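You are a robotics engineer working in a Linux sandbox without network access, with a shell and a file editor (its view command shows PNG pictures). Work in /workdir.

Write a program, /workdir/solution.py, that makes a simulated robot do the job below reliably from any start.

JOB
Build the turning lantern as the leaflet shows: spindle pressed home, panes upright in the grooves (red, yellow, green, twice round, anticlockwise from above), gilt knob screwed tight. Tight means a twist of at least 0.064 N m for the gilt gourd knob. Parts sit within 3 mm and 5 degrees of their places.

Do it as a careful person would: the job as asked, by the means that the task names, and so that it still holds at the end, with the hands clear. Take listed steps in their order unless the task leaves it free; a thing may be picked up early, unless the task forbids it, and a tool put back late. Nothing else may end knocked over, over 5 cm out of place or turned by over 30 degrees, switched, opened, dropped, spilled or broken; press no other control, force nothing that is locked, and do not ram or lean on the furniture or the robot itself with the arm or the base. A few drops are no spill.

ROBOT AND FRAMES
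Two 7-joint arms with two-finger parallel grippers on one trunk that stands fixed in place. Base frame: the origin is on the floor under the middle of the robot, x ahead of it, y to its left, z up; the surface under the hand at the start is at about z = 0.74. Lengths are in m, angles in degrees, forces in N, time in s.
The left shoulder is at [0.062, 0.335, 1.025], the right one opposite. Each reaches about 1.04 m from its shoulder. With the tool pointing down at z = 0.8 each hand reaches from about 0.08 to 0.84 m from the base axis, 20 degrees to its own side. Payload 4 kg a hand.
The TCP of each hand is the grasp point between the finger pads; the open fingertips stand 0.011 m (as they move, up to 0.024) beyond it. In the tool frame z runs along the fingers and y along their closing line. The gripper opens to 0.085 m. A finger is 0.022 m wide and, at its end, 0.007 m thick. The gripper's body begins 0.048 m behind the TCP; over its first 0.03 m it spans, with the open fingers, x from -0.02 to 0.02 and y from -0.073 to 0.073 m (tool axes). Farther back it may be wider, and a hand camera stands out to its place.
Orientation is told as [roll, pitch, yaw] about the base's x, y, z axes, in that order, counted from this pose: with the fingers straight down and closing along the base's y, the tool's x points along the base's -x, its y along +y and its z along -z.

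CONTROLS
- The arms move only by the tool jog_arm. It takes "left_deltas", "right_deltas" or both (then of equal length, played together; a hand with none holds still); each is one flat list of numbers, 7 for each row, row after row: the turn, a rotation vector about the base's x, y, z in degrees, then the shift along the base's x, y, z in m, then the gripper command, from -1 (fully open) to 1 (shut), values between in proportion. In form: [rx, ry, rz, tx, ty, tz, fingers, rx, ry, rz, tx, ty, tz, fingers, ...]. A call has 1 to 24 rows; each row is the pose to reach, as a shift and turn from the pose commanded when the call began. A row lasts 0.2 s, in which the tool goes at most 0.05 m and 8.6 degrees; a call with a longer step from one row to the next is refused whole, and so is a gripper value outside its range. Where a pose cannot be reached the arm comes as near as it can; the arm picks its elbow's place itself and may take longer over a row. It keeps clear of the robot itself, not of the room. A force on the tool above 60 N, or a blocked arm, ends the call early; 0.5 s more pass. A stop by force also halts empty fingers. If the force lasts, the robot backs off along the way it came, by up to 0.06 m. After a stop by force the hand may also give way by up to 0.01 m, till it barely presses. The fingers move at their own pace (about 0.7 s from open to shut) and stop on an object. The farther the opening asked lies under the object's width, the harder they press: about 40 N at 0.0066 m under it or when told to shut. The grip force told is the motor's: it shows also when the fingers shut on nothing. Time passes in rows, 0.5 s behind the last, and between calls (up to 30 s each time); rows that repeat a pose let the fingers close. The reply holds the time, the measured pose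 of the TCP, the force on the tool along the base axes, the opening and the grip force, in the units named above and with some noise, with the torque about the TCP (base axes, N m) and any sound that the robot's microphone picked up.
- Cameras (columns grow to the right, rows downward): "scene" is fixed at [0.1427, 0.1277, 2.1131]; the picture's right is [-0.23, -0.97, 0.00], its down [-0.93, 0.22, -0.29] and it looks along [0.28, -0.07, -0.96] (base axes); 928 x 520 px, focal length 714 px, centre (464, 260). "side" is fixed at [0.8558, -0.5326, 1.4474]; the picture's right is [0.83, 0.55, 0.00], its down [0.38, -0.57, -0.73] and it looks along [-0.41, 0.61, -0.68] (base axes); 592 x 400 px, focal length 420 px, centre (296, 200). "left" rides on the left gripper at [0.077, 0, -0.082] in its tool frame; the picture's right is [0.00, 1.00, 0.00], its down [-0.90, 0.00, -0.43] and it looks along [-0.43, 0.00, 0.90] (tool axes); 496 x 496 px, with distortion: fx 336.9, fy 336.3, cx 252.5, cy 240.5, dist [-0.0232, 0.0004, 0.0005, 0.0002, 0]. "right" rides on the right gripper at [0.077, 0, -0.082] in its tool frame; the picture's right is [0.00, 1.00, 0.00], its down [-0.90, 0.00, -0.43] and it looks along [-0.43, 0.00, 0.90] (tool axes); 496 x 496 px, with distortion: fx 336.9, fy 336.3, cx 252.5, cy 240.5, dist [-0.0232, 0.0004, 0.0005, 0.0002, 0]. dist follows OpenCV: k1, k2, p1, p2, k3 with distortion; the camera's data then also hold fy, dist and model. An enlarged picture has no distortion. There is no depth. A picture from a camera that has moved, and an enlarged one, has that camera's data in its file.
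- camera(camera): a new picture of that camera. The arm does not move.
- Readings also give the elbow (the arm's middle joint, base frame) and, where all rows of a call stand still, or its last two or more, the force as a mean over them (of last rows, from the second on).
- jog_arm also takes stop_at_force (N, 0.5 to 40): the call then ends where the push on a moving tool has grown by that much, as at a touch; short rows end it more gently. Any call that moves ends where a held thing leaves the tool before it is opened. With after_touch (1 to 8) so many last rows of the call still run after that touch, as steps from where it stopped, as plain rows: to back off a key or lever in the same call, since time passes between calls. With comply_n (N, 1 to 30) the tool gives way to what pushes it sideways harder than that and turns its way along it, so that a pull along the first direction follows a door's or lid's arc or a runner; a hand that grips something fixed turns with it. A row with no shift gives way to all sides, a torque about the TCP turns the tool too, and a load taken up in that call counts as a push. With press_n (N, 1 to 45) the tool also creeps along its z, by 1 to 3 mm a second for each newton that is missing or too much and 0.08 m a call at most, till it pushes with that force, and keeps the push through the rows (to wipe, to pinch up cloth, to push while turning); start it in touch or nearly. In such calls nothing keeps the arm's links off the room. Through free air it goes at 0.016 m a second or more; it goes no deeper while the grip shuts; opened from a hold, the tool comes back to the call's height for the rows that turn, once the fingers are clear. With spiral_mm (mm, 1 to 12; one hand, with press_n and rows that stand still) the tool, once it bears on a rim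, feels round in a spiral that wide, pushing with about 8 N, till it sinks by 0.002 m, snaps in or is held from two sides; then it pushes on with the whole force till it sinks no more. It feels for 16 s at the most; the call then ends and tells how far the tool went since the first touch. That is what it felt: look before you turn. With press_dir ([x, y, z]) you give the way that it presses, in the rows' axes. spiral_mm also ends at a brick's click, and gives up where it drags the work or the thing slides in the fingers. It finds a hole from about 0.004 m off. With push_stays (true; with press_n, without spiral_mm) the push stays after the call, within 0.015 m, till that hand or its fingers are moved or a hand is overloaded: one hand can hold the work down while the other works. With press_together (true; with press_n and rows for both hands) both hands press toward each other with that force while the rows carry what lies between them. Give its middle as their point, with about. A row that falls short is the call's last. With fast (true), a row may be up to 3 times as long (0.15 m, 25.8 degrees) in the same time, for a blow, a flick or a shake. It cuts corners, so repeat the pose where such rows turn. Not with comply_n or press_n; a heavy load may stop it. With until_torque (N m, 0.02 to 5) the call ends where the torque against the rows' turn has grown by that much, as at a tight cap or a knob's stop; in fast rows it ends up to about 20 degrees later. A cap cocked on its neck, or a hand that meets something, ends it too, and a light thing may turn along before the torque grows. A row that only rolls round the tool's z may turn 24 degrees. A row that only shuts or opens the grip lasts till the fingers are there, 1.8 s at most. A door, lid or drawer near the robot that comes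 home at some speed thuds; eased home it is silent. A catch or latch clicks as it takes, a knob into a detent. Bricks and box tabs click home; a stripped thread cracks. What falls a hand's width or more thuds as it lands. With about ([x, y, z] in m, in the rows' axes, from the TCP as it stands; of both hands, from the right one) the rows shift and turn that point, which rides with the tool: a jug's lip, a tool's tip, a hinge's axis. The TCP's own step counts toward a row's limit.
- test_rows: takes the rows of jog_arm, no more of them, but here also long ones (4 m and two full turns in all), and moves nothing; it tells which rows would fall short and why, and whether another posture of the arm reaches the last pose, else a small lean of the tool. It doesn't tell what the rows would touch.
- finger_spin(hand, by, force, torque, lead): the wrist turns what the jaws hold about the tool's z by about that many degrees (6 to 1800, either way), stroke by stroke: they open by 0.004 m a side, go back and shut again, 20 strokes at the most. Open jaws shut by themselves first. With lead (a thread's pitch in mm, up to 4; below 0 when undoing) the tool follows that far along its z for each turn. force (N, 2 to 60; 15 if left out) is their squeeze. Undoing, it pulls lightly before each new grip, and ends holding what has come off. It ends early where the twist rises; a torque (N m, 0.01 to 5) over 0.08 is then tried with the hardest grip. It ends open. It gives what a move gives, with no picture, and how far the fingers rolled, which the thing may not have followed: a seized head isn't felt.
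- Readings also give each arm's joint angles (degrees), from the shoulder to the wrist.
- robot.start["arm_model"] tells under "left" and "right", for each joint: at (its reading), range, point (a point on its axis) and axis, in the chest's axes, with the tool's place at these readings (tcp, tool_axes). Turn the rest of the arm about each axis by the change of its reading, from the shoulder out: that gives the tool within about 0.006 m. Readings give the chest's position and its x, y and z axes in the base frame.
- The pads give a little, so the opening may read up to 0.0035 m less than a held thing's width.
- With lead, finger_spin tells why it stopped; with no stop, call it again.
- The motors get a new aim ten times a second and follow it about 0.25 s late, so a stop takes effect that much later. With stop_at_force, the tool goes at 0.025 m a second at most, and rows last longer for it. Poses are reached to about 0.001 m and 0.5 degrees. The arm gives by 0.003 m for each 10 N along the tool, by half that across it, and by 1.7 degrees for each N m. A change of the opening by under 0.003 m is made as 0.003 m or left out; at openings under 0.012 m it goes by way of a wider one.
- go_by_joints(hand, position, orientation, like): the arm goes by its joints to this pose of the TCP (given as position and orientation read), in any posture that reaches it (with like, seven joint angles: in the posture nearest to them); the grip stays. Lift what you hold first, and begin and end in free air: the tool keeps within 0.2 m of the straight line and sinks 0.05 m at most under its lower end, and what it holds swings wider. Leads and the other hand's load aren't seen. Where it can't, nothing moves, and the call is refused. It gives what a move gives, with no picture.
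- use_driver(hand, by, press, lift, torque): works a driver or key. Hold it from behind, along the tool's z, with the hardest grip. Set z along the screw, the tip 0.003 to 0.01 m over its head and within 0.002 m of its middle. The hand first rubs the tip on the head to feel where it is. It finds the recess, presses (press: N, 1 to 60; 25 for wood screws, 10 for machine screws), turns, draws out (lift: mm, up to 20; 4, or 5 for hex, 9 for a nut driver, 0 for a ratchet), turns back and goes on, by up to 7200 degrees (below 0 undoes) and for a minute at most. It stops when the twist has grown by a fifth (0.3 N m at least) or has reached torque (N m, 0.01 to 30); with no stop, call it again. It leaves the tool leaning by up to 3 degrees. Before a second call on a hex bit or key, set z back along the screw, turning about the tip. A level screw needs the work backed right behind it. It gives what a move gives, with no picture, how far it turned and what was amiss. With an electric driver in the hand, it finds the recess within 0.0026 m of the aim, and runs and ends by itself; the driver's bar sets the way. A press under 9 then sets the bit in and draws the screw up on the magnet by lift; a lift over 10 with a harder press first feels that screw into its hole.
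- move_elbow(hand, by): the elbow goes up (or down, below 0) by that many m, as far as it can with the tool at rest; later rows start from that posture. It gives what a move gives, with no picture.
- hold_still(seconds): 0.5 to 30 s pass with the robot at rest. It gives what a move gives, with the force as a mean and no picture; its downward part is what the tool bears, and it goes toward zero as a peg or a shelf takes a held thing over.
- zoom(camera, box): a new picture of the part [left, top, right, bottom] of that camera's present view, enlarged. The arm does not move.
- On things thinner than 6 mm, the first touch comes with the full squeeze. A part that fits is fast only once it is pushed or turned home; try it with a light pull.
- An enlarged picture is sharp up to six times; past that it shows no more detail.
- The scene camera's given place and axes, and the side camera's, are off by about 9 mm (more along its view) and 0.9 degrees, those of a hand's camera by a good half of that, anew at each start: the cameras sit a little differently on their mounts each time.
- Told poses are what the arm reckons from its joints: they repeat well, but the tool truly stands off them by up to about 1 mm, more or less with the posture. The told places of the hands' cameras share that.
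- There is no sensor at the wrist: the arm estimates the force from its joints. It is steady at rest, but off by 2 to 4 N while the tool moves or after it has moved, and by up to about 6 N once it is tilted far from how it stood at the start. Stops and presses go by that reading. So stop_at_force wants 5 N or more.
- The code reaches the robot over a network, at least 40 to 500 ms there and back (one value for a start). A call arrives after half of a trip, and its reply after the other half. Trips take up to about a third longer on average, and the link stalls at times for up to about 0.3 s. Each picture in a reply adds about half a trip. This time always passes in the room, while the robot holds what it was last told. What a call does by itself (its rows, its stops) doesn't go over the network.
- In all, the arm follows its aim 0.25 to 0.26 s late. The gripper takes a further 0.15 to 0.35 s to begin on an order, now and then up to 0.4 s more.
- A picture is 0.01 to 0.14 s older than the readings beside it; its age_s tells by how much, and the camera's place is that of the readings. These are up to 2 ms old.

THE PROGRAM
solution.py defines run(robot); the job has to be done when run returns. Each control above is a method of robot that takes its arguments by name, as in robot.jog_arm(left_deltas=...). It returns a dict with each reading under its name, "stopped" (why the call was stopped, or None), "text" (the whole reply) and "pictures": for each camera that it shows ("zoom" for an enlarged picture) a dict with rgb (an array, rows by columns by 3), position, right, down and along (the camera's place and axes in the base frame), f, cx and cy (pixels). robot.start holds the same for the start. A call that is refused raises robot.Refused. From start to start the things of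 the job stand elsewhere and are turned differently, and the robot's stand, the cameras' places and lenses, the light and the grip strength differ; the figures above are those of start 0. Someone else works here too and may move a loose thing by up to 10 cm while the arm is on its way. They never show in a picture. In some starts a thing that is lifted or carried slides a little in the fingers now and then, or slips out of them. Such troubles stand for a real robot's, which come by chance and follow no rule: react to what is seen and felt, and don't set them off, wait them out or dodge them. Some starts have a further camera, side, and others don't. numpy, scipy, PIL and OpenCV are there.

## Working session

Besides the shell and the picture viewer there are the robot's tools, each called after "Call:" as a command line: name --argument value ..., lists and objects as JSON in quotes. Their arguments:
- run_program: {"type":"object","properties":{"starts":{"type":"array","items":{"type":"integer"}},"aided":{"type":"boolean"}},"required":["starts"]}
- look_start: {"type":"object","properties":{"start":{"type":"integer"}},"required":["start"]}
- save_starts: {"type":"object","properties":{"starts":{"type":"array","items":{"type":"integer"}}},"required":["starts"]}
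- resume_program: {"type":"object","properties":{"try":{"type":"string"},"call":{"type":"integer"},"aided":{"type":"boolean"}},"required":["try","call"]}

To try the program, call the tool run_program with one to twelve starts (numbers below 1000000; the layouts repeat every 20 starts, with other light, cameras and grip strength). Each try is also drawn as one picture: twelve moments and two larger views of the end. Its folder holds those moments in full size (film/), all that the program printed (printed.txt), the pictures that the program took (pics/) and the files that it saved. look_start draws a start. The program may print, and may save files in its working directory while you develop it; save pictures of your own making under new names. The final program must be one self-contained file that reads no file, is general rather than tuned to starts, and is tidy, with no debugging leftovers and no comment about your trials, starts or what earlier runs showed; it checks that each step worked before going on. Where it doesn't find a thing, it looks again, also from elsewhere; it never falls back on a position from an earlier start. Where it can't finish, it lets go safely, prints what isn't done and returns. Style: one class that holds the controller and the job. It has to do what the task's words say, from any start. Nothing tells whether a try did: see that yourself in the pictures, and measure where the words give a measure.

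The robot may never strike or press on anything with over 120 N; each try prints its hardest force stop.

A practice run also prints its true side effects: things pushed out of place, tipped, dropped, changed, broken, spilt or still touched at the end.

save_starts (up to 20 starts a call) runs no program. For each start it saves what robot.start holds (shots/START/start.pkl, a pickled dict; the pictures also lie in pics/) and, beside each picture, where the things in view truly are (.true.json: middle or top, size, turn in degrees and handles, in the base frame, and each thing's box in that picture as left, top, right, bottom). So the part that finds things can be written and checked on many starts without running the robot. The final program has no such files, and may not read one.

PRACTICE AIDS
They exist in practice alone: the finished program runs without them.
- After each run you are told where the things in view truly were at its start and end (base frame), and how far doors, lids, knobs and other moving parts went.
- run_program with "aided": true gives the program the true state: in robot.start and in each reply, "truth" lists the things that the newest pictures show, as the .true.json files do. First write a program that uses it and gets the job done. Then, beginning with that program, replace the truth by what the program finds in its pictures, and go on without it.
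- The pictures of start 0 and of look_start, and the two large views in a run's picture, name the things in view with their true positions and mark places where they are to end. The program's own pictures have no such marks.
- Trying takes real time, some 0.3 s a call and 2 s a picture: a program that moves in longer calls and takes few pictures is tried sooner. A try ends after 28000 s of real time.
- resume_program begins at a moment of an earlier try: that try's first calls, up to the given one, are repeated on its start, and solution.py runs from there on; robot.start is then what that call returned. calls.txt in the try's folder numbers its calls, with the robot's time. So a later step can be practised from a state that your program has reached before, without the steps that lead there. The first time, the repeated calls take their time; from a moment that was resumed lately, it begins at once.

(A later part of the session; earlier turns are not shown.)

```bash
cd /workdir && ls && cat mk.sh && wc -l src/*.py && cat src/a_geometry.py
```

```text
cal1.py
cal2.py
dev.py
dr.sh
e1.py
ed.py
endv.py
lay.py
ld.py
lg.sh
lib0.py
m0_cam.npy
m0_tcp.npy
m0_tcpp.npy
m0_tcpr.npy
m0r_cam.npy
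m0r_tcp.npy
mk.sh
ml.npy
mont.py
mr.npy
pics
post_fit.pkl
post_fit2.pkl
res.sh
runs
shots
sm.sh
solution.py
src
src_old
start0
sv.py
t.py
t1.py
t2.py
t3.py
t4.py
t5.py
t6.py
t_ev.py
t_id.py
v
vt.py
x_body.txt
x_p.py
x_res.py
x_skip.py
#!/bin/sh
# mk.sh [extra.py] : dev build;  mk.sh final : clean build
cd /workdir
if [ "$1" = final ]; then cat src/[a-d]_*.py > solution.py; else cat src/[a-d]_*.py src/z_dev.py $1 > solution.py; fi
python3 -c "import ast;ast.parse(open('solution.py').read())" && wc -l solution.py
   469 src/a_geometry.py
   288 src/b_colour.py
   194 src/c_arm.py
  1074 src/d_class.py
   111 src/z_dev.py
  2136 total
"""Builds the turning lantern with two arms.

Every part has a small model of convex pieces. Colour maps tell roughly where a part is; the
model's edges are then fitted to enlarged hand-camera pictures: on the table, in the fingers
and in the lantern. Lengths are in m (the models' in mm), angles in degrees. A hand's frame has
its origin at the TCP, z up along the fingers, y along their closing line and the camera at -x.
"""
from contextlib import suppress
from types import SimpleNamespace as Record

import cv2
import numpy as np
from scipy.ndimage import map_coordinates
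from scipy.optimize import least_squares
from scipy.spatial import ConvexHull
from scipy.spatial.transform import Rotation

MM = 1e-3
TABLE = 0.74
UP = np.array([0.0, 0.0, 1.0])


# ---------------------------------------------------------------- poses

def pose(xyz=(0, 0, 0), rpy=(0, 0, 0)):
    """A 4 x 4 pose from a position and [roll, pitch, yaw]."""
    frame = np.eye(4)
    frame[:3, :3] = Rotation.from_euler("xyz", rpy, degrees=True).as_matrix()
    frame[:3, 3] = xyz
    return frame


def shift(x=0.0, y=0.0, z=0.0):
    return pose((x, y, z))


def spin(yaw):
    return pose(rpy=(0, 0, yaw))


def twist(step):
    """Poses from rows of [shift, rotation vector in degrees]."""
    step = np.asarray(step, float)
    frames = np.zeros(step.shape[:-1] + (4, 4))
    frames[..., :3, :3] = Rotation.from_rotvec(step[..., 3:], degrees=True).as_matrix()
    frames[..., :3, 3] = step[..., :3]
    frames[..., 3, 3] = 1
    return frames


def inv(frame):
    return np.linalg.inv(frame)


def apply(frame, points):
    return np.asarray(points) @ frame[:3, :3].T + frame[:3, 3]


def unit(vectors):
    return vectors / np.maximum(np.linalg.norm(vectors, axis=-1, keepdims=True), 1e-12)


def turn_of(frame):
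    """The rotation vector of a pose, in degrees."""
    return Rotation.from_matrix(frame[:3, :3]).as_rotvec(degrees=True)


def yaw_of(frame):
    return np.degrees(np.arctan2(frame[1, 0] - frame[0, 1], frame[0, 0] + frame[1, 1]))


def lean_of(frame):
    return np.degrees(np.arccos(np.clip(frame[2, 2], -1, 1)))


def level(frame):
    return pose(frame[:3, 3], (0, 0, yaw_of(frame)))


def grounded(frame):
    """A pose set level on the table."""
    return pose((*frame[:2, 3], TABLE), (0, 0, yaw_of(frame)))


def bearing(origin, place):
    """The direction from one point to another, seen from above."""
    return np.degrees(np.arctan2(place[1] - origin[1], place[0] - origin[0]))


def apart(a, b):
    """The distance of two poses, seen from above."""
    return float(np.linalg.norm(a[:2, 3] - b[:2, 3]))


def placed(frames, points):
    return points @ frames[:, :3, :3].transpose(0, 2, 1) + frames[:, None, :3, 3]


def scattered(places):
    """Poses at these places, turned anyhow."""
    frames = np.tile(np.eye(4), (len(places), 1, 1))
    frames[:, :3, :3], frames[:, :3, 3] = Rotation.random(len(places), 3).as_matrix(), places
    return frames


def evolve(frames, score, sizes, count):
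    """The best pose and its score, found by varying the best of some poses by ever smaller steps."""
    random = np.random.default_rng(2)
    for size in sizes:
        scores = score(frames, size)
        best = frames[np.argsort(-scores)[:int(10 + 90 * size)]]
        steps = random.normal(0, size, (count, 6)) * random.uniform(0.2, 1, (count, 1)) * (0.02, 0.02, 0.02, 25, 25, 25)
        frames = np.vstack([best, best[random.integers(len(best), size=count)] @ twist(steps)])
    return best[0], scores.max()


# ---------------------------------------------------------------- models of the parts

def block(x, y, z, turn=0.0):
    return apply(spin(turn), [(i, j, k) for i in x for j in y for k in z])


def lathe(profile, sides=32, at=(0, 0), turn=0.0):
    """The corners of a round piece from its (radius, height) profile."""
    angles = np.radians(turn + np.arange(sides) * 360 / sides)
    return np.array([(at[0] + r * np.cos(a), at[1] + r * np.sin(a), z)
                     for r, z in profile for a in angles])


def model(pieces, loops=(), covers=()):
    """A model from convex pieces, closed lines on upward faces, and pieces that only hide."""
    hulls = [ConvexHull(np.asarray(corners, float) * MM) for corners in list(pieces) + list(covers)]
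    planes = [np.unique(hull.equations.round(7), axis=0) for hull in hulls]
    edges = np.array([[*hull.points[np.delete(hull.simplices[face], k)],
                       hull.equations[face, :3], hull.equations[other, :3]]
                      for hull in hulls[:len(pieces)] for face, others in enumerate(hull.neighbors)
                      for k, other in enumerate(others) if other > face]).reshape(-1, 4, 3)
    a, b, n1, n2 = edges.transpose(1, 0, 2)
    keep = (n1 * n2).sum(1) < 0.99999
    for out, back in ((n1, n2), (n2, n1)):
        inward = -unit(back - out * (out * back).sum(1, keepdims=True))
        beside = (a + b) / 2 + 0.05 * MM * (out + inward)
        for piece in planes:
            keep &= (beside @ piece[:, :3].T + piece[:, 3]).max(1) > 0
    lines = [[a, b, UP, -UP] for loop in loops
             for a, b in zip(np.asarray(loop) * MM, np.roll(loop, 1, axis=0) * MM)]
    return Record(planes=planes, corners=[hull.points[hull.vertices] for hull in hulls],
                  edges=np.concatenate([edges[keep], np.reshape(lines, (-1, 4, 3))]))


def joined(parts):
    """One model from (model, pose) pairs."""
    planes, corners, edges = [], [], []
    for shape, frame in parts:
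        planes += [p @ inv(frame) for p in shape.planes]
        corners += [apply(frame, c) for c in shape.corners]
        edges.append(shape.edges @ frame[:3, :3].T)
        edges[-1][:, :2] += frame[:3, 3]
    return Record(planes=planes, corners=corners, edges=np.concatenate(edges))


def bevelled(shape):
    """The model with more planes at its edges and corners, so that they tell distances well."""
    ways = unit(block(*[(-1, 0, 1)] * 3)[np.arange(27) != 13])
    planes = [np.vstack([planes, np.column_stack([ways, -(corners @ ways.T).max(0)])])
              for planes, corners in zip(shape.planes, shape.corners)]
    return Record(planes=planes, corners=shape.corners)


def polar(radius, angle):
    return radius * np.cos(np.radians(angle)), radius * np.sin(np.radians(angle))


def post_pieces():
    """Tenon, core, red bead, pin and the four fins that form the grooves."""
    pieces = [np.vstack([block((-2.8, 2.8), (-4.8, 4.8), (0,)), block((-4, 4), (-6, 6), (2.4, 20))]),
              lathe([(5.25, 20), (5.25, 130)], 12), lathe([(3, 20.6), (3, 129.4)], 16, (3.7, 0)),
              lathe([(3.6, 130), (3.6, 139), (1, 145.1)], 16)]
    for groove in (120, -120):
        for side in (1, -1):
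            pieces.append(np.vstack([block((2, 11.1), (1.92 * side, 4.65 * side), (20, 125.8), groove),
                                     block((2, 11.1), (3.4 * side, 4.65 * side), (130,), groove)]))
    return pieces


def pane_model():
    """A pane is mostly seen edge on, so that its short edges have to count several times."""
    shape = model([block((-31.8, 31.8), (-1.45, 1.45), (0, 108))])
    short = np.linalg.norm(shape.edges[:, 0] - shape.edges[:, 1], axis=1) < 5 * MM
    shape.edges = np.concatenate([shape.edges] + [shape.edges[short]] * 5)
    return shape


def finger_reach(opening):
    """How far the fingertips stand beyond the TCP at this opening."""
    return 0.0242 - 0.05715 * (1 - np.sqrt(1 - ((opening - 0.012) / 0.1143) ** 2))


def fingers(opening):
    """What the fingers hide, in the hand's frame."""
    half, tip = opening / 2 / MM, -finger_reach(opening) / MM
    covers = []
    for turn in (0, 180):
        covers += [block((-12, 12), (half - 0.2, half + 8.5), (tip - 1, tip + 39), turn),
                   block((-9, 9), (half + 7, half + 15), (tip + 4, tip + 45), turn),
                   block((-21, 21), (min(half, 12) - 0.5, 75), (tip + 38, 70), turn)]
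    return model([], covers=covers)


CORNERS = [30 + 60 * k for k in range(6)]
RING_TOPS = [lathe([(r, 21)], 48, polar(30, a)) for a in (0, 120, 240) for r in (19.3, 21.6)]
BUSH_TOP = [lathe([(r, 30)], 24) for r in (4.3, 7.95)]
MOUTHS = [apply(spin(a), [(70.6, -6.35, 36), (79.4, -6.35, 36), (79.4, 6.35, 36), (70.6, 6.35, 36)])
          for a in CORNERS]
WALLS = ([block((60.3, 69.5), (-30, 30), (14, 35.6), a + 30) for a in CORNERS]
         + [block((65.7, 84.4), (-11.4, 11.4), (14, 36), a) for a in CORNERS])
BUSH = lathe([(7.95, 14), (7.95, 30)], 24)
PLATE = lathe([(102, 0.5), (102, 11.5), (98.3, 14.7)], 6, turn=30)
SHAPES = {
    "base": model([PLATE] + WALLS, RING_TOPS + BUSH_TOP + MOUTHS, [BUSH]),
    "marks": model([], RING_TOPS + BUSH_TOP + MOUTHS, WALLS + [BUSH]),
    "tea light": model([lathe([(18, 0.3), (18, 17.6), (17.6, 18)], 48),
                        lathe([(3, 18), (4.5, 22), (4.3, 26), (2.5, 31.5), (0.5, 35)], 16)]),
    "spindle": model([lathe([(2.2, 0), (3, 2), (3, 13)]), lathe([(7, 13), (7, 28.5), (6.5, 29)]),
                      lathe([(3, 29), (3, 85), (1, 89)])]),
    "wheel": model([lathe([(9.4, 34), (9.4, 56.7)]), lathe([(40.2, 0.3), (40.2, 36)], 64)],
                   [lathe([(39, 36.05)], 64)]),
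    "post": model(post_pieces()),
    "pane": pane_model(),
    "roof": model([block((59.3, 72.4), (-30, 30), (0.3, 7.4), a + 30) for a in CORNERS]
                  + [lathe([(12.5, 0.3), (12.5, 8.2)], 24, polar(75.06, a)) for a in CORNERS]
                  + [lathe([(12.6, 20), (12.6, 44)]), lathe([(2.9, 44), (2.9, 53), (2.2, 54)], 16)],
                  [lathe([(4.15, 8.25)], 16, polar(75.06, a)) for a in CORNERS]),
    "knob": model([lathe([(11, 0), (13.9, 4.8), (13.9, 13.1), (7.2, 19.1)], 28),
                   lathe([(7.2, 19.1), (8.8, 24.7), (5.55, 31.1), (0.5, 36.3)], 28)]),
    "post rack": model([block((-50.3, 50.3), (-80, 125), (0.5, 25))]),
    "pane rack": model([block((-71.5, 71.5), (-95.5, 95.5), (0.5, 22))]),
    "leaflet": model([[(x, y, z) for x, z in ((0, 0), (149, 257), (190, 0)) for y in (-212, 212)]]),
}

# Simpler and slightly larger models, to keep clear of.
BULKS = dict(SHAPES, **{
    "base": model([PLATE, BUSH] + WALLS),
    "tea light": model([lathe([(18.5, 0), (18.5, 18)], 12), lathe([(5, 18), (4, 35)], 6)]),
    "spindle": model([lathe([(7.5, 0), (7.5, 29), (3, 89)], 8)]),
    "wheel": model([lathe([(41, 0), (41, 38)], 16), lathe([(10, 38), (10, 57)], 8)]),
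    "post": model([block((-9, 7), (-12, 12), (0, 145))]),
    "pane": model([block((-32, 32), (-4, 4), (0, 108))]),
    "roof": model([lathe([(13, 20), (13, 54)], 8)] + [piece for a in CORNERS for piece in (
        block((58, 74), (-48, 48), (0, 9), a + 30), block((85, 112), (-4, 4), (0, 24), a),
        np.vstack([block((12,), (-4, 4), (22, 40), a), block((75,), (-4, 4), (0, 14), a)]))]),
    "knob": model([lathe([(14, 0), (14, 14), (8, 30), (2, 37)], 8)]),
})
BULKS = {kind: bevelled(shape) for kind, shape in BULKS.items()}

MIDDLES = {kind: shift(0, 0, np.vstack(shape.corners)[:, 2].max() / 2) for kind, shape in BULKS.items()}

# Places in the racks (the rows nearest to the robot first) and in the lantern.
POST_SLOTS = [pose((x * MM, y * MM, 6 * MM), (0, 0, -90)) for x in (-30, 30) for y in (-55, 0, 55)]
SPINDLE_SLOT = shift(0, 105 * MM, 12 * MM)
PANE_SLOTS = [pose((x * MM, y * MM, 4 * MM), (0, 0, 90)) for x in (-55, 0, 55) for y in (48, -48)]
SEATS = {
    "tea light": [spin(a) @ shift(30 * MM, 0, 15 * MM) for a in (0, 120, 240)],
    "spindle": [shift(0, 0, 15.7 * MM)],
    "wheel": [shift(0, 0, 60 * MM)],
    "post": [spin(a) @ shift(75.06 * MM, 0, 16 * MM) for a in CORNERS],
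    "pane": [spin(a + 30) @ shift(65 * MM, 0, 35.6 * MM) @ spin(90) for a in CORNERS],
    "roof": [shift(0, 0, 146 * MM)],
    "knob": [shift(0, 0, 190 * MM)],
}


# ---------------------------------------------------------------- fitting models to pictures

def project(view, points):
    local = apply(inv(view.frame), points)
    return view.centre + view.f * local[..., :2] / np.maximum(local[..., 2:], 1e-3)


def hidden(points, eye, shape, frame):
    """Which points the pieces of a model hide from the eye."""
    back = inv(frame)
    points, eye = apply(back, points), apply(back, eye)
    length = np.linalg.norm(eye - points, axis=1)
    result = np.zeros(len(points), bool)
    for planes in shape.planes:
        start = points @ planes[:, :3].T + planes[:, 3] + 0.06 * MM
        slope = planes[:, :3] @ eye + planes[:, 3] + 0.06 * MM - start
        cut = -start / np.where(np.abs(slope) < 1e-12, 1e-12, slope)
        enter = np.where(slope <= -1e-12, cut, 0).max(axis=1, initial=0)
        leave = np.where(slope > -1e-12, cut, 1).min(axis=1, initial=1)
        result |= (leave - enter) * length > 0.2 * MM
    return result


def outline(view, shape, frame, others=(), count=500):
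    """Points along the model's edges that a view shows, with their directions and weights."""
    a, b, n1, n2 = shape.edges.transpose(1, 0, 2)
    sight = apply(inv(frame), view.frame[:3, 3]) - (a + b) / 2
    front1, front2 = (n1 * sight).sum(1) > 0, (n2 * sight).sum(1) > 0
    rim = front1 != front2
    keep = rim | (front1 & front2 & ((n1 * n2).sum(1) < 0.75))
    a, b, weight = a[keep], b[keep], np.where(rim[keep], 1.0, 0.6)
    span = np.linalg.norm(project(view, apply(frame, a)) - project(view, apply(frame, b)), axis=1)
    marks = np.concatenate([[0], np.cumsum(np.minimum(span, 1500))])
    along = np.arange(0.5, marks[-1], max(2.0, marks[-1] / (4 * count)))
    edge = np.searchsorted(marks, along) - 1
    share = (along - marks[edge]) / (marks[edge + 1] - marks[edge])
    points = a[edge] + (b - a)[edge] * share[:, None]
    world = apply(frame, points)
    pixels = project(view, world)
    size = np.array(view.rgb.shape[1::-1])
    seen = np.flatnonzero(((pixels > 3) & (pixels < size - 4)).all(1))
    for cover, place in [(shape, frame), *others, *view.covers]:
        seen = seen[~hidden(world[seen], view.frame[:3, 3], cover, place)]
    seen = seen[np.linspace(0, len(seen) - 1, min(count, len(seen))).astype(int)]
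    return points[seen], unit(b - a)[edge[seen]], weight[edge[seen]]


def normals(view, frame, points, directions):
    """The pixels of edge points, and the edges' normals in the picture."""
    pixels = project(view, apply(frame, points))
    along = unit(project(view, apply(frame, points + 1e-4 * directions)) - pixels)
    return pixels, along[:, ::-1] * (-1, 1)


def gradients(view):
    """The colour gradients of a picture, and the size of one that counts as an edge."""
    if "gradients" not in view.cache:
        smooth = cv2.GaussianBlur(np.sqrt(view.rgb.astype(np.float32) + 10) * 22, (0, 0), 0.9)
        gx, gy = cv2.Sobel(smooth, -1, 1, 0) / 8, cv2.Sobel(smooth, -1, 0, 1) / 8
        grain = np.percentile(np.sqrt((gx ** 2 + gy ** 2).sum(2)), 40)
        view.cache["gradients"] = gx, gy, 2.5 + 2 * grain
    return view.cache["gradients"]


def edge_map(view, blur):
    """Edge strength for eight directions, spread over some pixels."""
    if "edges" not in view.cache:
        gx, gy, floor = gradients(view)
        xx, xy, yy = (gx * gx).sum(2), (gx * gy).sum(2), (gy * gy).sum(2)
        angle = 0.5 * np.arctan2(2 * xy, xx - yy)
        strength = (xx + yy) / (xx + yy + floor ** 2)
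        view.cache["edges"] = [(strength * np.cos(angle - k * np.pi / 8) ** 24).astype(np.float32)
                               for k in range(8)]
    radius = int(2 ** round(np.log2(np.clip(blur, 1, 32))))
    if radius not in view.cache:
        disc = cv2.getStructuringElement(cv2.MORPH_RECT, (2 * (radius // 2) + 1,) * 2)
        view.cache[radius] = np.stack([
            cv2.GaussianBlur(cv2.dilate(cv2.blur(layer, (3, 3)), disc), (0, 0), 0.7 * radius)
            for layer in view.cache["edges"]])
    return view.cache[radius]


def nearest_edges(view, pixels, across, reach):
    """For each point, the offset and the strength of the best edge along its normal."""
    gx, gy, floor = gradients(view)
    offsets = np.arange(-reach - 1, reach + 1.01, 0.5)
    grid = (pixels[:, None] + across[:, None] * offsets[:, None]).astype(np.float32)
    sx, sy = (cv2.remap(g, grid[..., 0], grid[..., 1], cv2.INTER_CUBIC) for g in (gx, gy))
    nx, ny = across[:, 0, None, None], across[:, 1, None, None]
    power = np.linalg.norm(sx * nx + sy * ny, axis=2)
    square = power > 1.8 * np.linalg.norm(sy * nx - sx * ny, axis=2)
    before, here, after = power[:, :-2], power[:, 1:-1], power[:, 2:]
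    strength = here ** 2 / (here ** 2 + floor ** 2) * (here >= before) * (here > after) * square[:, 1:-1]
    best = (strength * np.exp(-(offsets[1:-1] / reach) ** 2)).argmax(1)
    rows = np.arange(len(best))
    before, here, after = before[rows, best], here[rows, best], after[rows, best]
    fraction = 0.5 * (before - after) / np.minimum(before - 2 * here + after, -1e-6)
    return offsets[best + 1] + 0.5 * np.clip(fraction, -1, 1), strength[rows, best]


def search(views, shape, frame, spread, axes, others):
    """A few promising steps from a guessed pose, by ever finer sampling of the edge maps."""
    used = [(view, *outline(view, shape, frame, others, max(200 // len(views), 70))) for view in views]
    used = [item for item in used if len(item[1]) >= 12]
    if not used:
        return np.zeros((1, 6))
    random = np.random.default_rng(1)

    def pictured(steps, ahead=0.0):
        frames = axes @ twist(steps) @ inv(axes) @ frame
        return [project(view, placed(frames, points + ahead * directions)) for view, points, directions, _ in used]

    moved = np.linalg.norm(np.hstack(pictured(np.diag(spread))) - np.hstack(pictured(np.zeros((1, 6)))), axis=2)
    pixels_per_spread = np.maximum(moved.mean(1), 1e-6)
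    blur = 1.0
    while np.prod(np.maximum(1, pixels_per_spread / blur)) > 700:
        blur *= 2
    steps = random.uniform(-1, 1, (2500, 6)) * spread
    steps[0] = 0
    while True:
        seen, score = pictured(steps), 0
        for (view, _, _, weight), pixels, ahead in zip(used, seen, pictured(steps, 1e-4)):
            along = ahead - pixels
            bins = np.round(np.arctan2(along[..., 0], -along[..., 1]) * 8 / np.pi).astype(int) % 8
            at = np.clip(np.round(pixels), 0, np.array(view.rgb.shape[1::-1]) - 1).astype(int)
            score += edge_map(view, blur)[bins, at[..., 1], at[..., 0]] @ weight / weight.sum()
        order = np.argsort(-score * (1 - 0.02 * ((steps / np.maximum(spread, 1e-9)) ** 2).mean(1)))
        picked, room, pixels = [], np.ones(len(steps), bool), np.hstack(seen)[:, ::10]
        for index in order[:600]:
            if room[index] and len(picked) < (4 if blur <= 1 else 12):
                picked.append(index)
                room &= np.abs(pixels - pixels[index]).max(2).mean(1) > 1.5 * blur
        if blur <= 1:
            return steps[picked]
        jitter = np.minimum(spread, 1.3 * blur * spread / pixels_per_spread)
        steps = np.vstack([steps[picked], np.repeat(steps[picked], 1500 // len(picked), axis=0)])
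        steps[len(picked):] += random.normal(0, 0.6, (len(steps) - len(picked), 6)) * jitter
        steps = np.clip(steps, -1.2 * spread, 1.2 * spread)
        blur /= 2


def matches(view, frame, samples, reach):
    """Edge points of a model with the places, normals and weights of the edges found for them."""
    points, directions, weight = samples
    pixels, across = normals(view, frame, points, directions)
    offset, strength = nearest_edges(view, pixels, across, reach)
    return Record(points=points, pixels=pixels + across * offset[:, None], across=across,
                  weight=weight * strength, offset=offset, full=weight.sum())


def misfit(view, frame, match):
    return ((project(view, apply(frame, match.points)) - match.pixels) * match.across).sum(1)


def refine(views, shape, frame, spread, axes, others, step):
    """Draws a model onto the nearest edges; gives its pose and the share of edges that agree."""
    free, local = np.flatnonzero(spread), inv(axes) @ frame
    step, used = step.copy(), []
    for stage, reach in enumerate((3.0, 3.0, 2.5, 2.0, 2.0, 2.0)):
        place = axes @ twist(step) @ local
        if stage % 3 == 0:
            used = [(view, outline(view, shape, place, others)) for view in views]
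            used = [(view, samples) for view, samples in used if len(samples[0]) >= 12]
        if not used:
            return Record(pose=place, support=0.0, step=step, shown=0)
        found = [(view, matches(view, place, samples, reach)) for view, samples in used]

        def errors(at):
            return np.concatenate([misfit(view, axes @ twist(at) @ local, m) for view, m in found])

        error = errors(step)
        weight = np.concatenate([m.weight / m.full for _, m in found])
        support = float(weight @ np.exp(-(error / 1.5) ** 2) / len(found))
        if len(free):
            slope = np.stack([(errors(step + 1e-3 * spread * np.eye(6)[k]) - error) / 1e-3 for k in free], 1)
            weight = 150 * weight / (1 + (error / (0.4 * reach)) ** 2)
            prior = 6 * np.eye(len(free))
            step[free] -= spread[free] * np.linalg.solve(
                slope.T @ (slope * weight[:, None]) + prior,
                slope.T @ (error * weight) + prior @ (step[free] / spread[free]))
    shown = sum(len(m.points) for _, m in found)
    return Record(pose=axes @ twist(step) @ local, support=support * min(shown / 120, 1), step=step, shown=shown)


def fit(views, shape, frame, spread, axes=None, others=()):
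    """Fits a model near a guessed pose.

    spread says how far it may be off along and about the given axes (its own, if there are
    none), in mm and degrees; others are the (model, pose) pairs that may hide it. Of views
    from one place, the first leads the search.
    """
    spread = np.array(spread, float) * (MM, MM, MM, 1, 1, 1)
    axes = frame if axes is None else axes
    leading = views if np.ptp([view.frame[:3, 3] for view in views], axis=0).max() > 0.02 else views[:1]
    starts = search(leading, shape, frame, spread, axes, others)
    fits = [refine(views, shape, frame, spread, axes, others, step) for step in starts]
    return max(fits, key=lambda f: f.support - 0.01 * ((f.step / np.maximum(spread, 1e-9)) ** 2).sum())
```

```bash
cd /workdir && cat src/c_arm.py src/b_colour.py
```

```text
# ---------------------------------------------------------------- the arm and its grips

CAMERA = np.eye(4)
CAMERA[:3] = [[0, 0.90259, 0.43051, -0.077], [1, 0, 0, 0], [0, 0.43051, -0.90259, 0.082]]
UPPER_ARM, FOREARM, WRIST = 0.4208, 0.3143, 0.3095
REACH = 0.729
ALL_ROUND = range(0, 360, 15)


def grasp(depth, width, opening, turns, frames=(np.eye(4),)):
    """How a part is taken: the fingertips' height on it, its width there, the opening to come
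    with, the turns that leave the part the same, and the hand's ways of standing on it."""
    height = shift(0, 0, depth * MM + finger_reach(width * MM))
    return Record(hands=[frame @ height for frame in frames], width=width * MM, opening=opening * MM,
                  turns=turns)


GRASPS = {
    "tea light": grasp(9.5, 36, 52, ALL_ROUND),
    "spindle": grasp(29.7, 6, 26, ALL_ROUND),
    "wheel": grasp(40, 19, 38, ALL_ROUND),
    "post": grasp(102, 14.7, 30, [0], [shift(-2.1 * MM) @ spin(90), shift(-2.1 * MM) @ spin(-90)]),
    "pane": grasp(82, 3, 22, [0, 180]),
    "roof": grasp(29.5, 25, 42, range(0, 360, 60), [spin(30)]),
    "knob": grasp(3, 27.8, 44, ALL_ROUND),
    "base": grasp(21, 10.1, 24, range(0, 360, 60), [shift(65 * MM) @ spin(yaw) for yaw in (90, -90)]),
}


def lying_knob(leans, yaws):
    """Grips on the lying knob, with the hand leaning towards its tip."""
    return grasp(0, 27.8, 44, [0], [inv(KNOB_LYING) @ pose((lean / 12 * MM, 0, 8.8 * MM), (0, lean, 0)) @ spin(yaw)
                                    for lean in leans for yaw in yaws])


def leaning(plan, lean):
    """The same grips with the hand leaning, for places that an upright hand cannot get to."""
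    tip = finger_reach(plan.width)
    return narrowed(plan, [hand @ pose((0, 0, lean / 7.5 * MM - tip), (0, angle, 0)) @ shift(0, 0, tip)
                           for hand in all_hands(plan) for angle in (lean, -lean)])


def narrowed(plan, hands):
    return Record(hands=hands, width=plan.width, opening=plan.opening, turns=[0])


def all_hands(plan):
    return [spin(turn) @ hand for hand in plan.hands for turn in plan.turns]


def where(thing):
    """The pose of a thing that stands on the table, sits in another or is held."""
    return thing.local if thing.parent is None else where(thing.parent) @ thing.local


def over(thing, frame):
    """How far a thing is above a pose."""
    return where(thing)[2, 3] - frame[2, 3]


def raised(frame, height):
    return shift(0, 0, height) @ frame


def coordinates(frame):
    """A hand's pose as position, lean (a level rotation vector) and yaw."""
    yaw = yaw_of(frame)
    return np.array([*frame[:3, 3], *turn_of(frame @ spin(-yaw))[:2], yaw])


def frames_of(rows):
    frames = twist(np.column_stack([rows[:, :5], np.zeros(len(rows))]))
    return frames @ twist(np.column_stack([np.zeros((len(rows), 5)), rows[:, 5]]))


def in_steps(corners, step, turn=7.5):
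    """Rows of coordinates that lead from the first corner through the others."""
    rows = []
    for a, b in zip(corners, corners[1:]):
        count = max(np.linalg.norm(b[:3] - a[:3]) / step, np.linalg.norm(b[3:] - a[3:]) / turn, 1)
        rows += list(np.linspace(a, b, int(np.ceil(count)) + 1)[1:])
    return np.array(rows)


def posture(arm, frames):
    """The arm's stretch, its wrist's bend and its wrist's roll at these poses, with the elbow up."""
    line = frames[:, :3, 3] + WRIST * frames[:, :3, 2] - arm.shoulder
    stretch = np.linalg.norm(line, axis=1)
    hinge = unit(np.cross(UP, line))
    dip = np.arccos(np.clip((stretch ** 2 + FOREARM ** 2 - UPPER_ARM ** 2) / (2 * stretch * FOREARM), -1, 1))
    forearm = unit(line) * np.cos(dip)[:, None] + np.cross(hinge, unit(line)) * np.sin(dip)[:, None]
    axis = np.cross(forearm, -frames[:, :3, 2])
    bend = np.arctan2(np.linalg.norm(axis, axis=1), -(forearm * frames[:, :3, 2]).sum(1))
    bend = np.where((unit(axis) * hinge).sum(1) < -0.6, -bend, bend)
    roll = np.arctan2(-(axis * frames[:, :3, 0]).sum(1), -(axis * frames[:, :3, 1]).sum(1))
    return stretch, np.degrees(bend), np.degrees(roll)


def within_reach(arm, frames):
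    """The poses, drawn level towards the shoulder as far as the arm is too short for them."""
    frames = frames.copy()
    line = frames[:, :3, 3] + WRIST * frames[:, :3, 2] - arm.shoulder
    room = np.sqrt(np.maximum(REACH ** 2 - line[:, 2] ** 2, 0.01))
    excess = np.maximum(np.linalg.norm(line[:, :2], axis=1) - room, 0)
    frames[:, :2, 3] -= unit(line[:, :2]) * excess[:, None]
    return frames


def hand_spheres(opening):
    """Spheres (x, y, z, radius) that fill the fingers, the gripper, its camera and the wrist."""
    half, tip = opening / 2 / MM, -finger_reach(opening) / MM
    side = [(x, half + 4, tip + 4, 4) for x in (-7, 7)]
    side += [(x, half + 8, tip + z, 8) for x in (-3, 3) for z in (14, 28)]
    side += [(0, half / 2 + 28, 36, 15), (0, 53, 64, 20), (0, 25, 70, 22)]
    middle = [(0, 0, z, 46) for z in (120, 160, 200, 250)] + [(-77, y, 98, 20) for y in (-10, 10)]
    return np.array(side + [(x, -y, z, r) for x, y, z, r in side] + middle
                    + [(-50, 0, 120, 25), (0, 0, 310, 65)]) * MM


def hand_gap(frame, opening, own_opening):
    """The gap between a hand and another one that has this pose in its frame."""
    other, own = hand_spheres(opening), hand_spheres(own_opening)
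    return (np.linalg.norm(apply(frame, other[:, :3])[:, None] - own[:, :3], axis=2) - other[:, 3:] - own[:, 3]).min()


def across(width, turns, stands, depth):
    """Grips across a part's axis; a stand is a point (mm) and the angle between the hand and that axis."""
    return grasp(depth, width, width + 13, turns, [pose(np.multiply(point, MM), (0, angle, 0)) @ spin(yaw)
                                                   for point, angle in stands for yaw in (0, 180)])


def rescue_grasps(kind):
    """The ways to pick up a fallen part that leave its usual grip free for the other hand, with their costs."""
    plans = []
    if kind == "pane":
        edges = [(10, z, angle) for z in (20, 37, 54) for angle in range(60, 136, 15)]
        edges += [(x, 22, angle) for x in (-14, 0, 14) for angle in range(135, 181, 15)]
        plans.append((0.5, grasp(0, 3, 18, [0, 180], [pose((x * MM, 0, z * MM), (0, angle, 0)) @ spin(yaw)
                                                      for x, z, angle in edges for yaw in (0, 180)])))
        for cost, depth, rolls in ((1, -6, [0]), (1.5, -2.2, [0]), (2, -6.5, [8, -8])):
            hands = [pose((0, 0, z * MM), (-90, 0, 0)) @ spin(yaw) @ pose(rpy=(roll, 0, 0))
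                     for z in (22, 38, 54) for yaw in (90, -90) for roll in rolls]
            plans.append((cost, grasp(depth, 63.6, 75, [0, 180], hands)))
    elif kind == "post":
        for turn in ALL_ROUND:
            section = apply(spin(-turn), np.vstack(post_pieces()))
            low, high = section.min(0), section.max(0)
            stands = [((low[0] + 2.5 + abs(angle - 90) / 5.5, (low[1] + high[1]) / 2, z), angle)
                      for z in (32, 50, 68) for angle in range(50, 131, 20)]
            plans.append((0.5, across(high[1] - low[1] - 1, [turn], stands, 0)))
    elif kind in ("spindle", "tea light", "knob"):
        width, height = {"spindle": (14, 10), "tea light": (36, 7), "knob": (27.8, 9)}[kind]
        plans.append((0.5, across(width, ALL_ROUND, [((0, 0, height), angle) for angle in range(75, 181, 15)], -4.5)))
    usual, least = GRASPS[kind], 0.015 if kind == "pane" else 0.004
    return [(0, usual)] + [(cost, narrowed(plan, [hand for hand in all_hands(plan) if least < max(
        hand_gap(inv(hand) @ other, usual.opening, plan.opening) for other in all_hands(usual))]))
        for cost, plan in plans]


def press_point(points):
    """Where to press on a flat part that is given by points on it: towards its lower end, if it leans."""
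    return np.average(points, axis=0, weights=np.exp((TABLE - points[:, 2]) / 0.01)) + 1.5 * MM * UP


def push_point(points, way):
    """Where fingertips start that are to push a part through its middle: behind it, and low."""
    offsets = points - points.mean(0)
    aside = np.abs(offsets @ np.cross(UP, way))
    line = aside < aside.min() + 0.01
    behind = points.mean(0) + way * ((offsets[line] @ way).min() - 0.02)
    return np.array([*behind[:2], max(points[line, 2].min(), TABLE) + 0.003])


def part_points(kind):
    """Points on a part: its corners and those halfway to its middle."""
    points = [np.vstack([c, (c + c.mean(0)) / 2, c.mean(0)]) for c in BULKS[kind].corners]
    return np.vstack(points)


def slack(arm):
    """How far the part that a hand holds could slide down before it is out of the fingers."""
    return apply(arm.held.local, np.vstack(SHAPES[arm.held.kind].corners))[:, 2].max() + finger_reach(arm.opening)


def gaps(points, radii, things):
    """For each set of spheres, the least gap to these things."""
    gap = np.full(len(points), 1.0)
    for thing in things:
        local = apply(inv(where(thing)), points)
        for planes in BULKS[thing.kind].planes:
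            gap = np.minimum(gap, ((local @ planes[:, :3].T + planes[:, 3]).max(2) - radii).min(1))
    return gap


# ---------------------------------------------------------------- finding things by colour

def ramp(values, low, high):
    return np.clip((values - low) / (high - low), 0, 1).astype(np.float32)


def ground(centre, half, step, height=0.0):
    """A level grid of points round a place, rows along x and columns along y."""
    x, y = (np.arange(c - h, c + h, step) for c, h in zip(centre, np.broadcast_to(half, 2)))
    return np.stack(np.meshgrid(x, y, [TABLE + height], indexing="ij"), -1)[:, :, 0]


def sampled(view, picture, points):
    pixels = np.clip(project(view, points), -9, 2000).astype(np.float32)
    return cv2.remap(picture, pixels[..., 0], pixels[..., 1], cv2.INTER_LINEAR)


def filled(view, corners):
    """The pixels that a convex piece covers."""
    pixels = np.clip(project(view, corners), -5000, 5000).round().astype(np.int32)
    return cv2.fillConvexPoly(np.zeros(view.rgb.shape[:2], np.uint8), cv2.convexHull(pixels), 1)


def closed(mask, size):
    return cv2.morphologyEx(mask.astype(np.uint8), cv2.MORPH_CLOSE, np.ones((size, size)))


def chroma(view):
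    """log(R / B), log(R / G) and log(G) of each pixel."""
    red, green, blue = cv2.split(np.log(cv2.GaussianBlur(view.rgb.astype(np.float32), (0, 0), 0.7) + 8))
    return np.dstack([red - blue, red - green, green])


def table_tint(view, known=None):
    """The colour of the table in a view: the bluest that is common, or the nearest to a known one."""
    if known is None:
        values = sampled(view, chroma(view), ground((0.55, 0), (0.2, 0.55), 0.005)).reshape(-1, 3)
    else:
        values = chroma(view)[::4, ::4].reshape(-1, 3)
    values = values[(values[:, 2] > 4.4) & (np.abs(values[:, 0] - values[:, 1]) < 0.25) & (values[:, 1] > -0.45)]
    if len(values) > 300:
        bluest = np.percentile(values[:, 0], 5) if known is None else known[0]
        values = values[np.abs(values[:, 0] - bluest) < 0.13]
    return np.median(values, axis=0) if len(values) > 300 else known


def colour_map(view, name):
    """How well each pixel fits a colour's name, from 0 to 1; "seen" leaves out the fingers."""
    if "seen" not in view.cache:
        warmth, redness, light = cv2.split(chroma(view) - view.tint.astype(np.float32))
        yellowness = warmth - redness
        seen = np.ones(light.shape, np.uint8)
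        for shape, frame in view.covers:
            for corners in shape.corners:
                if apply(inv(view.frame) @ frame, corners)[:, 2].min() > 0.005:
                    seen &= 1 - filled(view, apply(frame, corners))
        green = ramp(-redness, 0.15, 0.4) * ramp(yellowness, 0.1, 0.3)
        table = ramp(warmth, 0.2, 0.1) * (1 - green) * ramp(light, -1.3, -0.9)
        lit = ramp(light, -2.2, -1.6)
        maps = {"seen": 1.0, "table": table, "solid": 1 - table, "green": green,
                "red": ramp(redness - 0.75 * yellowness, 0.12, 0.3),
                "warm": ramp(yellowness, 0.25, 0.45) * ramp(yellowness - 0.6 * redness, 0, 0.15) * (1 - green) * lit,
                "white": (1 - table) * ramp(light, -0.3, -0.05) * ramp(warmth, 0.8, 0.55)}
        maps["coloured"] = np.clip(maps["red"] + maps["warm"] + green, 0, 1)
        maps["painted"] = np.maximum(maps["coloured"], maps["white"])
        maps["vivid"] = np.maximum(maps["red"], ramp(0.45 * yellowness - redness, 0.04, 0.08))
        maps["not green"] = 1 - cv2.dilate(green, np.ones((7, 7), np.uint8))
        view.cache.update({key: (layer * seen).astype(np.float32) for key, layer in maps.items()})
    return view.cache[name]


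def disc(radius, sides=24, turn=0.0):
    return lathe([(radius, 0)], sides, turn=turn)


def hexagon(radius):
    return disc(radius, 6, 30)


def box(x, y, margin=0.0):
    return block((x[0] - margin, x[1] + margin), (y[0] - margin, y[1] + margin), (0,))


def patches(height, yaws, *regions):
    """A colour template at a height: (colour, outline, hole, the share of that colour that is enough)."""
    return Record(height=height * MM, yaws=yaws, regions=regions)


def rack_patches(x, y, *more):
    return patches(23, range(-50, 51, 4), ("coloured", box(x, y, -3), box(x, y, -16), 1),
                   ("warm", box(x, y), None, 0.45), ("table", box(x, y, 16), box(x, y, 4), 0.9), *more)


PEAR = np.vstack([box((-11, 6), (-16, 16)), box((17,) * 2, (-11, 11)), box((30,) * 2, (-2, 2))])
TEMPLATES = {
    "base": patches(15, range(0, 60, 4), ("solid", hexagon(99), None, 1), ("red", hexagon(99), None, 0.4),
                    ("solid", hexagon(99), hexagon(88), 1), ("table", hexagon(120), hexagon(107), 0.9)),
    "roof": patches(6, range(0, 60, 4), ("solid", hexagon(82), hexagon(70), 1),
                    ("red", hexagon(82), hexagon(70), 0.4), ("table", hexagon(62), hexagon(35), 0.6),
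                    ("table", hexagon(108), hexagon(94), 0.8)),
    "post rack": rack_patches((-50, 50), (-80, 125), *[("not green", box((-70, 70), (-80, 125)), None, 1)] * 2),
    "pane rack": rack_patches((-71, 71), (-95, 95)),
    "wheel": patches(38, [0], ("solid", disc(37), None, 1), ("warm", disc(37), disc(14), 0.55),
                     ("solid", disc(38), disc(28), 1), ("table", disc(58), disc(46), 0.85)),
    "tea light": patches(16, [0], ("white", disc(16), disc(6), 0.85), ("solid", disc(16), None, 1),
                         ("table", disc(32), disc(23), 0.9)),
    "knob": patches(13, [0], ("warm", disc(11), None, 0.8), ("table", disc(34), disc(25), 0.95)),
    "lying knob": patches(13, range(0, 360, 12), ("warm", box((-9, 4), (-11, 11)), None, 0.9),
                          ("warm", box((4, 22), (-5, 5)), None, 0.9),
                          ("table", box((-22, 36), (-22, 22)), PEAR, 0.95)),
    "leaflet": patches(0, range(-24, 25, 2), ("white", box((3, 20), (-200, 200)), None, 0.7),
                       ("solid", box((3, 20), (-205, 205)), None, 1),
                       ("table", box((-20, -3), (-200, 200)), None, 0.9),
                       ("table", box((0, 20), (-250, 250)), box((-9, 30), (-220, 220)), 0.9)),
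}

# The ways a part may rest: its template, its pose in the template's frame, and how far off that may be.
KNOB_LYING = pose((-9 * MM, 0, 14.5 * MM), (0, 90, 0))
RESTING = {
    "tea light": [("tea light", np.eye(4), (5, 5, 0, 0, 0, 0))],
    "wheel": [("wheel", np.eye(4), (9, 9, 0, 0, 0, 0))],
    "roof": [("roof", np.eye(4), (6, 6, 0, 0, 0, 4))],
    "knob": [("lying knob", KNOB_LYING, (5, 5, 0, 0, 0, 15)),
             ("lying knob", pose((-8 * MM, 0, 18.3 * MM), (0, 113.7, 0)), (5, 5, 0, 0, 0, 15)),
             ("knob", np.eye(4), (6, 6, 0, 0, 0, 0))],
}

# For the search after a fall: the colour that gives a part away, and the things that do not have it.
RACKS = ("post rack", "pane rack")
TELLTALES = {"tea light": ("white", ("base", "roof")), "pane": ("painted", ()), "roof": ("red", RACKS),
             **{kind: ("warm", ("base", "roof")) for kind in ("spindle", "wheel", "post", "knob")}}


def stencil(outline_mm, hole, yaw, step):
    """A kernel that averages over a turned outline, less its hole."""
    half = int(np.linalg.norm(outline_mm, axis=1).max() * MM / step) + 2
    kernel = np.zeros((2 * half + 1,) * 2, np.uint8)
    for corners, value in ((outline_mm, 1), (hole, 0)):
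        if corners is not None:
            cells = (apply(spin(yaw), corners)[:, 1::-1] * MM / step + half) * 16
            cv2.fillConvexPoly(kernel, cv2.convexHull(cells.round().astype(np.int32)), value, shift=4)
    return kernel.astype(np.float32) / max(kernel.sum(), 1)


def spot(view, kind, centre=(0.55, 0), half=(0.42, 0.68), step=0.003, count=4):
    """The places near a centre that look most like a thing, as (score, pose), the best first."""
    template = TEMPLATES[kind]
    points = ground(centre, half, step, template.height)
    layers = {name: sampled(view, colour_map(view, name), points)
              for name in {"seen"} | {region[0] for region in template.regions}}
    scores = np.ones((len(template.yaws),) + points.shape[:2], np.float32)
    for score, yaw in zip(scores, template.yaws):
        for name, outline_mm, hole, enough in template.regions:
            kernel = stencil(outline_mm, hole, yaw, step)
            share, seen = (cv2.filter2D(layers[key], -1, kernel, borderType=cv2.BORDER_CONSTANT)
                           for key in (name, "seen"))
            share = (share + 0.6 * enough * (1 - seen)) / enough
            score *= np.minimum(share, 0.95 + 0.05 * share * enough) * ramp(seen, 0.2, 0.5)
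    best, found = scores.max(0), []
    size = np.linalg.norm(template.regions[0][1], axis=1).max() * MM
    for _ in range(count):
        cell = np.unravel_index(cv2.GaussianBlur(best, (0, 0), 0.7).argmax(), best.shape)
        yaw = template.yaws[scores[:, cell[0], cell[1]].argmax()]
        found.append((float(best[cell]), pose((*points[cell][:2], TABLE), (0, 0, yaw))))
        best[np.linalg.norm(points - points[cell], axis=2) < size + 0.018] = 0
    return sorted(found, key=lambda item: -item[0])


def table_outline(view):
    """The lines that bound the table's top, as far as a view shows it."""
    points = ground((0.55, 0), (0.45, 0.7), 0.005)
    top = cv2.morphologyEx((sampled(view, colour_map(view, "table"), points) > 0.6).astype(np.uint8),
                           cv2.MORPH_OPEN, np.ones((7, 7), np.uint8))
    _, labels, sizes, _ = cv2.connectedComponentsWithStats(top)
    return ConvexHull(points[labels == 1 + sizes[1:, cv2.CC_STAT_AREA].argmax()][:, :2]).equations


def pane_colour(view, frame):
    """The colour of a pane, from the edges of its frame that a view shows."""
    rim = [(x, 0, 108) for x in range(-30, 31, 2)] + [(x, 0, z) for x in (-32, 32) for z in range(30, 107, 2)]
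    points = apply(frame, np.array(rim) * MM)
    points = points[~hidden(points, view.frame[:3, 3], SHAPES["pane"], frame)]
    votes = [sampled(view, colour_map(view, name), points[None]).mean() for name in ("red", "warm", "green")]
    return ("red", "yellow", "green")[int(np.argmax(votes))]


def band_contrast(views, frame, others):
    """How plainly the wavy band shows that is printed near the foot of a pane with this pose."""
    x, z = np.meshgrid(np.arange(-22, 23, 2), (12, 13.5, 15, 20, 22))
    sums = np.zeros(2)
    for view in views:
        eye = apply(inv(frame), view.frame[:3, 3])
        points = apply(frame, np.dstack([x, np.full(x.shape, 1.45 * np.sign(eye[1])), z]) * MM)
        seen = sampled(view, colour_map(view, "seen"), points).min(0) > 0.5
        for shape, place in others:
            seen &= ~hidden(points.reshape(-1, 3), view.frame[:3, 3], shape, place).reshape(x.shape).any(0)
        colours = sampled(view, chroma(view), points)
        contrast = np.linalg.norm(colours[:3] - colours[3:].mean(0), axis=2).max(0)
        if seen.sum() > 5:
            sums += unit(eye)[1] ** 2 * seen.mean() * np.array([np.median(contrast[seen]), 1])
    return sums[0] / sums[1] if sums[1] > 0.02 else 0.25


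def bead_redness(views, frame, others):
    """How red the views are where they show the bead of a post with this pose; below 0 if they are not."""
    points = apply(frame, lathe([(3.05, z) for z in range(26, 125, 4)], 8, (3.7, 0)) * MM)
    total = 0.0
    for view in views:
        seen = np.ones(len(points), bool)
        for shape, place in [(SHAPES["post"], frame), *others, *view.covers]:
            seen &= ~hidden(points, view.frame[:3, 3], shape, place)
        total += (seen * sampled(view, colour_map(view, "red") - 0.3 * colour_map(view, "seen"), points[None])).mean()
    return total


def depth_map(view, items):
    """For each pixel, how far ahead the nearest of some (model, pose) pairs lies."""
    depth = np.full(view.rgb.shape[:2], 9.0, np.float32)
    for shape, frame in items:
        for planes, corners in zip(shape.planes, shape.corners):
            ahead = apply(inv(view.frame) @ frame, corners)[:, 2]
            planes = planes @ inv(frame) @ view.frame
            planes = planes[planes[:, 3] > 0]
            if ahead.min() > 0.005 and len(planes):
                rows, columns = np.nonzero(filled(view, apply(frame, corners)))
                rays = np.column_stack([(np.column_stack([columns, rows]) - view.centre) / view.f, np.ones(len(rows))])
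                hits = (planes[:, 3] / np.maximum(-rays @ planes[:, :3].T, 1e-9)).max(1)
                depth[rows, columns] = np.minimum(depth[rows, columns], np.minimum(hits, ahead.max()))
    return depth


def evidence(view, kind, known, table):
    """Notes in a view where a part may show that the known things do not explain (1), and where it cannot (-1).

    It shows by its colour, and before a rack of that colour by its hue or its edges.
    """
    colour, unlike = TELLTALES[kind]
    found = cv2.morphologyEx(closed(colour_map(view, colour) > 0.5, 5), cv2.MORPH_OPEN, np.ones((3, 3)))
    rays = np.dstack([(np.indices(found.shape)[::-1].transpose(1, 2, 0) - view.centre) / view.f, np.ones(found.shape)])
    rays = rays @ view.frame[:3, :3].T
    ends = view.frame[:3, 3] + rays * (view.frame[2, 3] - TABLE) / np.maximum(-rays[..., 2:], 0.05)
    explained = (ends[..., :2] @ table[:, :2].T + table[:, 2]).max(2) > 0
    for thing in known:
        corners = apply(where(thing), np.vstack(BULKS[thing.kind].corners))
        if thing.kind not in unlike and apply(inv(view.frame), corners)[:, 2].max() > 0.02:
            mask = cv2.dilate(filled(view, corners), np.ones((7, 7))) > 0
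            if thing.kind in RACKS and kind in ("pane", "knob"):
                found[mask], mask[:] = (found & closed(colour_map(view, "vivid") > 0.5, 7))[mask], False
            elif thing.kind in RACKS:
                top = cv2.erode(filled(view, corners[corners[:, 2] > TABLE + 0.01]), np.ones((11, 11))) > 0
                found[top], mask[top] = closed(edge_map(view, 1).max(0) > 0.3, 11)[top], False
            explained |= mask
    view.depth = depth_map(view, [(SHAPES[thing.kind], where(thing)) for thing in known])
    view.evidence = (2.0 * found - 1 - found * explained).astype(np.float32) * colour_map(view, "seen")


def surface(shape, count=200):
    """Points spread over a model's faces, and normals as long as the share of its area that each stands for."""
    hulls = [ConvexHull(corners) for corners in shape.corners]
    a, b, c = np.vstack([hull.points[hull.simplices] for hull in hulls]).transpose(1, 0, 2)
    areas = np.cumsum(np.linalg.norm(np.cross(b - a, c - a), axis=1))
    face = np.searchsorted(areas, (np.arange(count) + 0.5) / count * areas[-1])
    u, v = (np.arange(count)[:, None] * ratio % 1 for ratio in (0.754878, 0.569840))
    points = a[face] + np.sqrt(u) * ((1 - v) * b[face] + v * c[face] - a[face])
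    return points, np.vstack([hull.equations[:, :3] for hull in hulls])[face] / count


def cover(views, shape, seeds):
    """The pose near some seed points in which a model covers the views' evidence best, and how well."""
    points, faces = surface(shape)
    middle, corners = points.mean(0), np.vstack(shape.corners)

    def score(frames, size):
        frames[:, 2, 3] += np.maximum(TABLE - placed(frames, corners - middle)[..., 2].min(1), 0)
        total = np.zeros(len(frames))
        for view in views:
            local = inv(view.frame) @ frames
            seen = placed(local, points - middle)
            facing = np.maximum(-(unit(seen) * (faces @ local[:, :3, :3].transpose(0, 2, 1))).sum(2), 0)
            pixels = (view.centre + view.f * seen[..., :2] / np.maximum(seen[..., 2:], 1e-3)).astype(np.float32)
            value, depth = (cv2.remap(layer, pixels, None, cv2.INTER_LINEAR) for layer in (view.evidence, view.depth))
            total += (facing * np.maximum(value, 0.8 * size - 1) * (seen[..., 2] < depth + 0.004)).sum(1)
        return total

    frame, share = evolve(scattered(np.resize(seeds, (4000, 3))), score, np.geomspace(1, 0.02, 16), 1200)
    return frame @ shift(*-middle), share
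```

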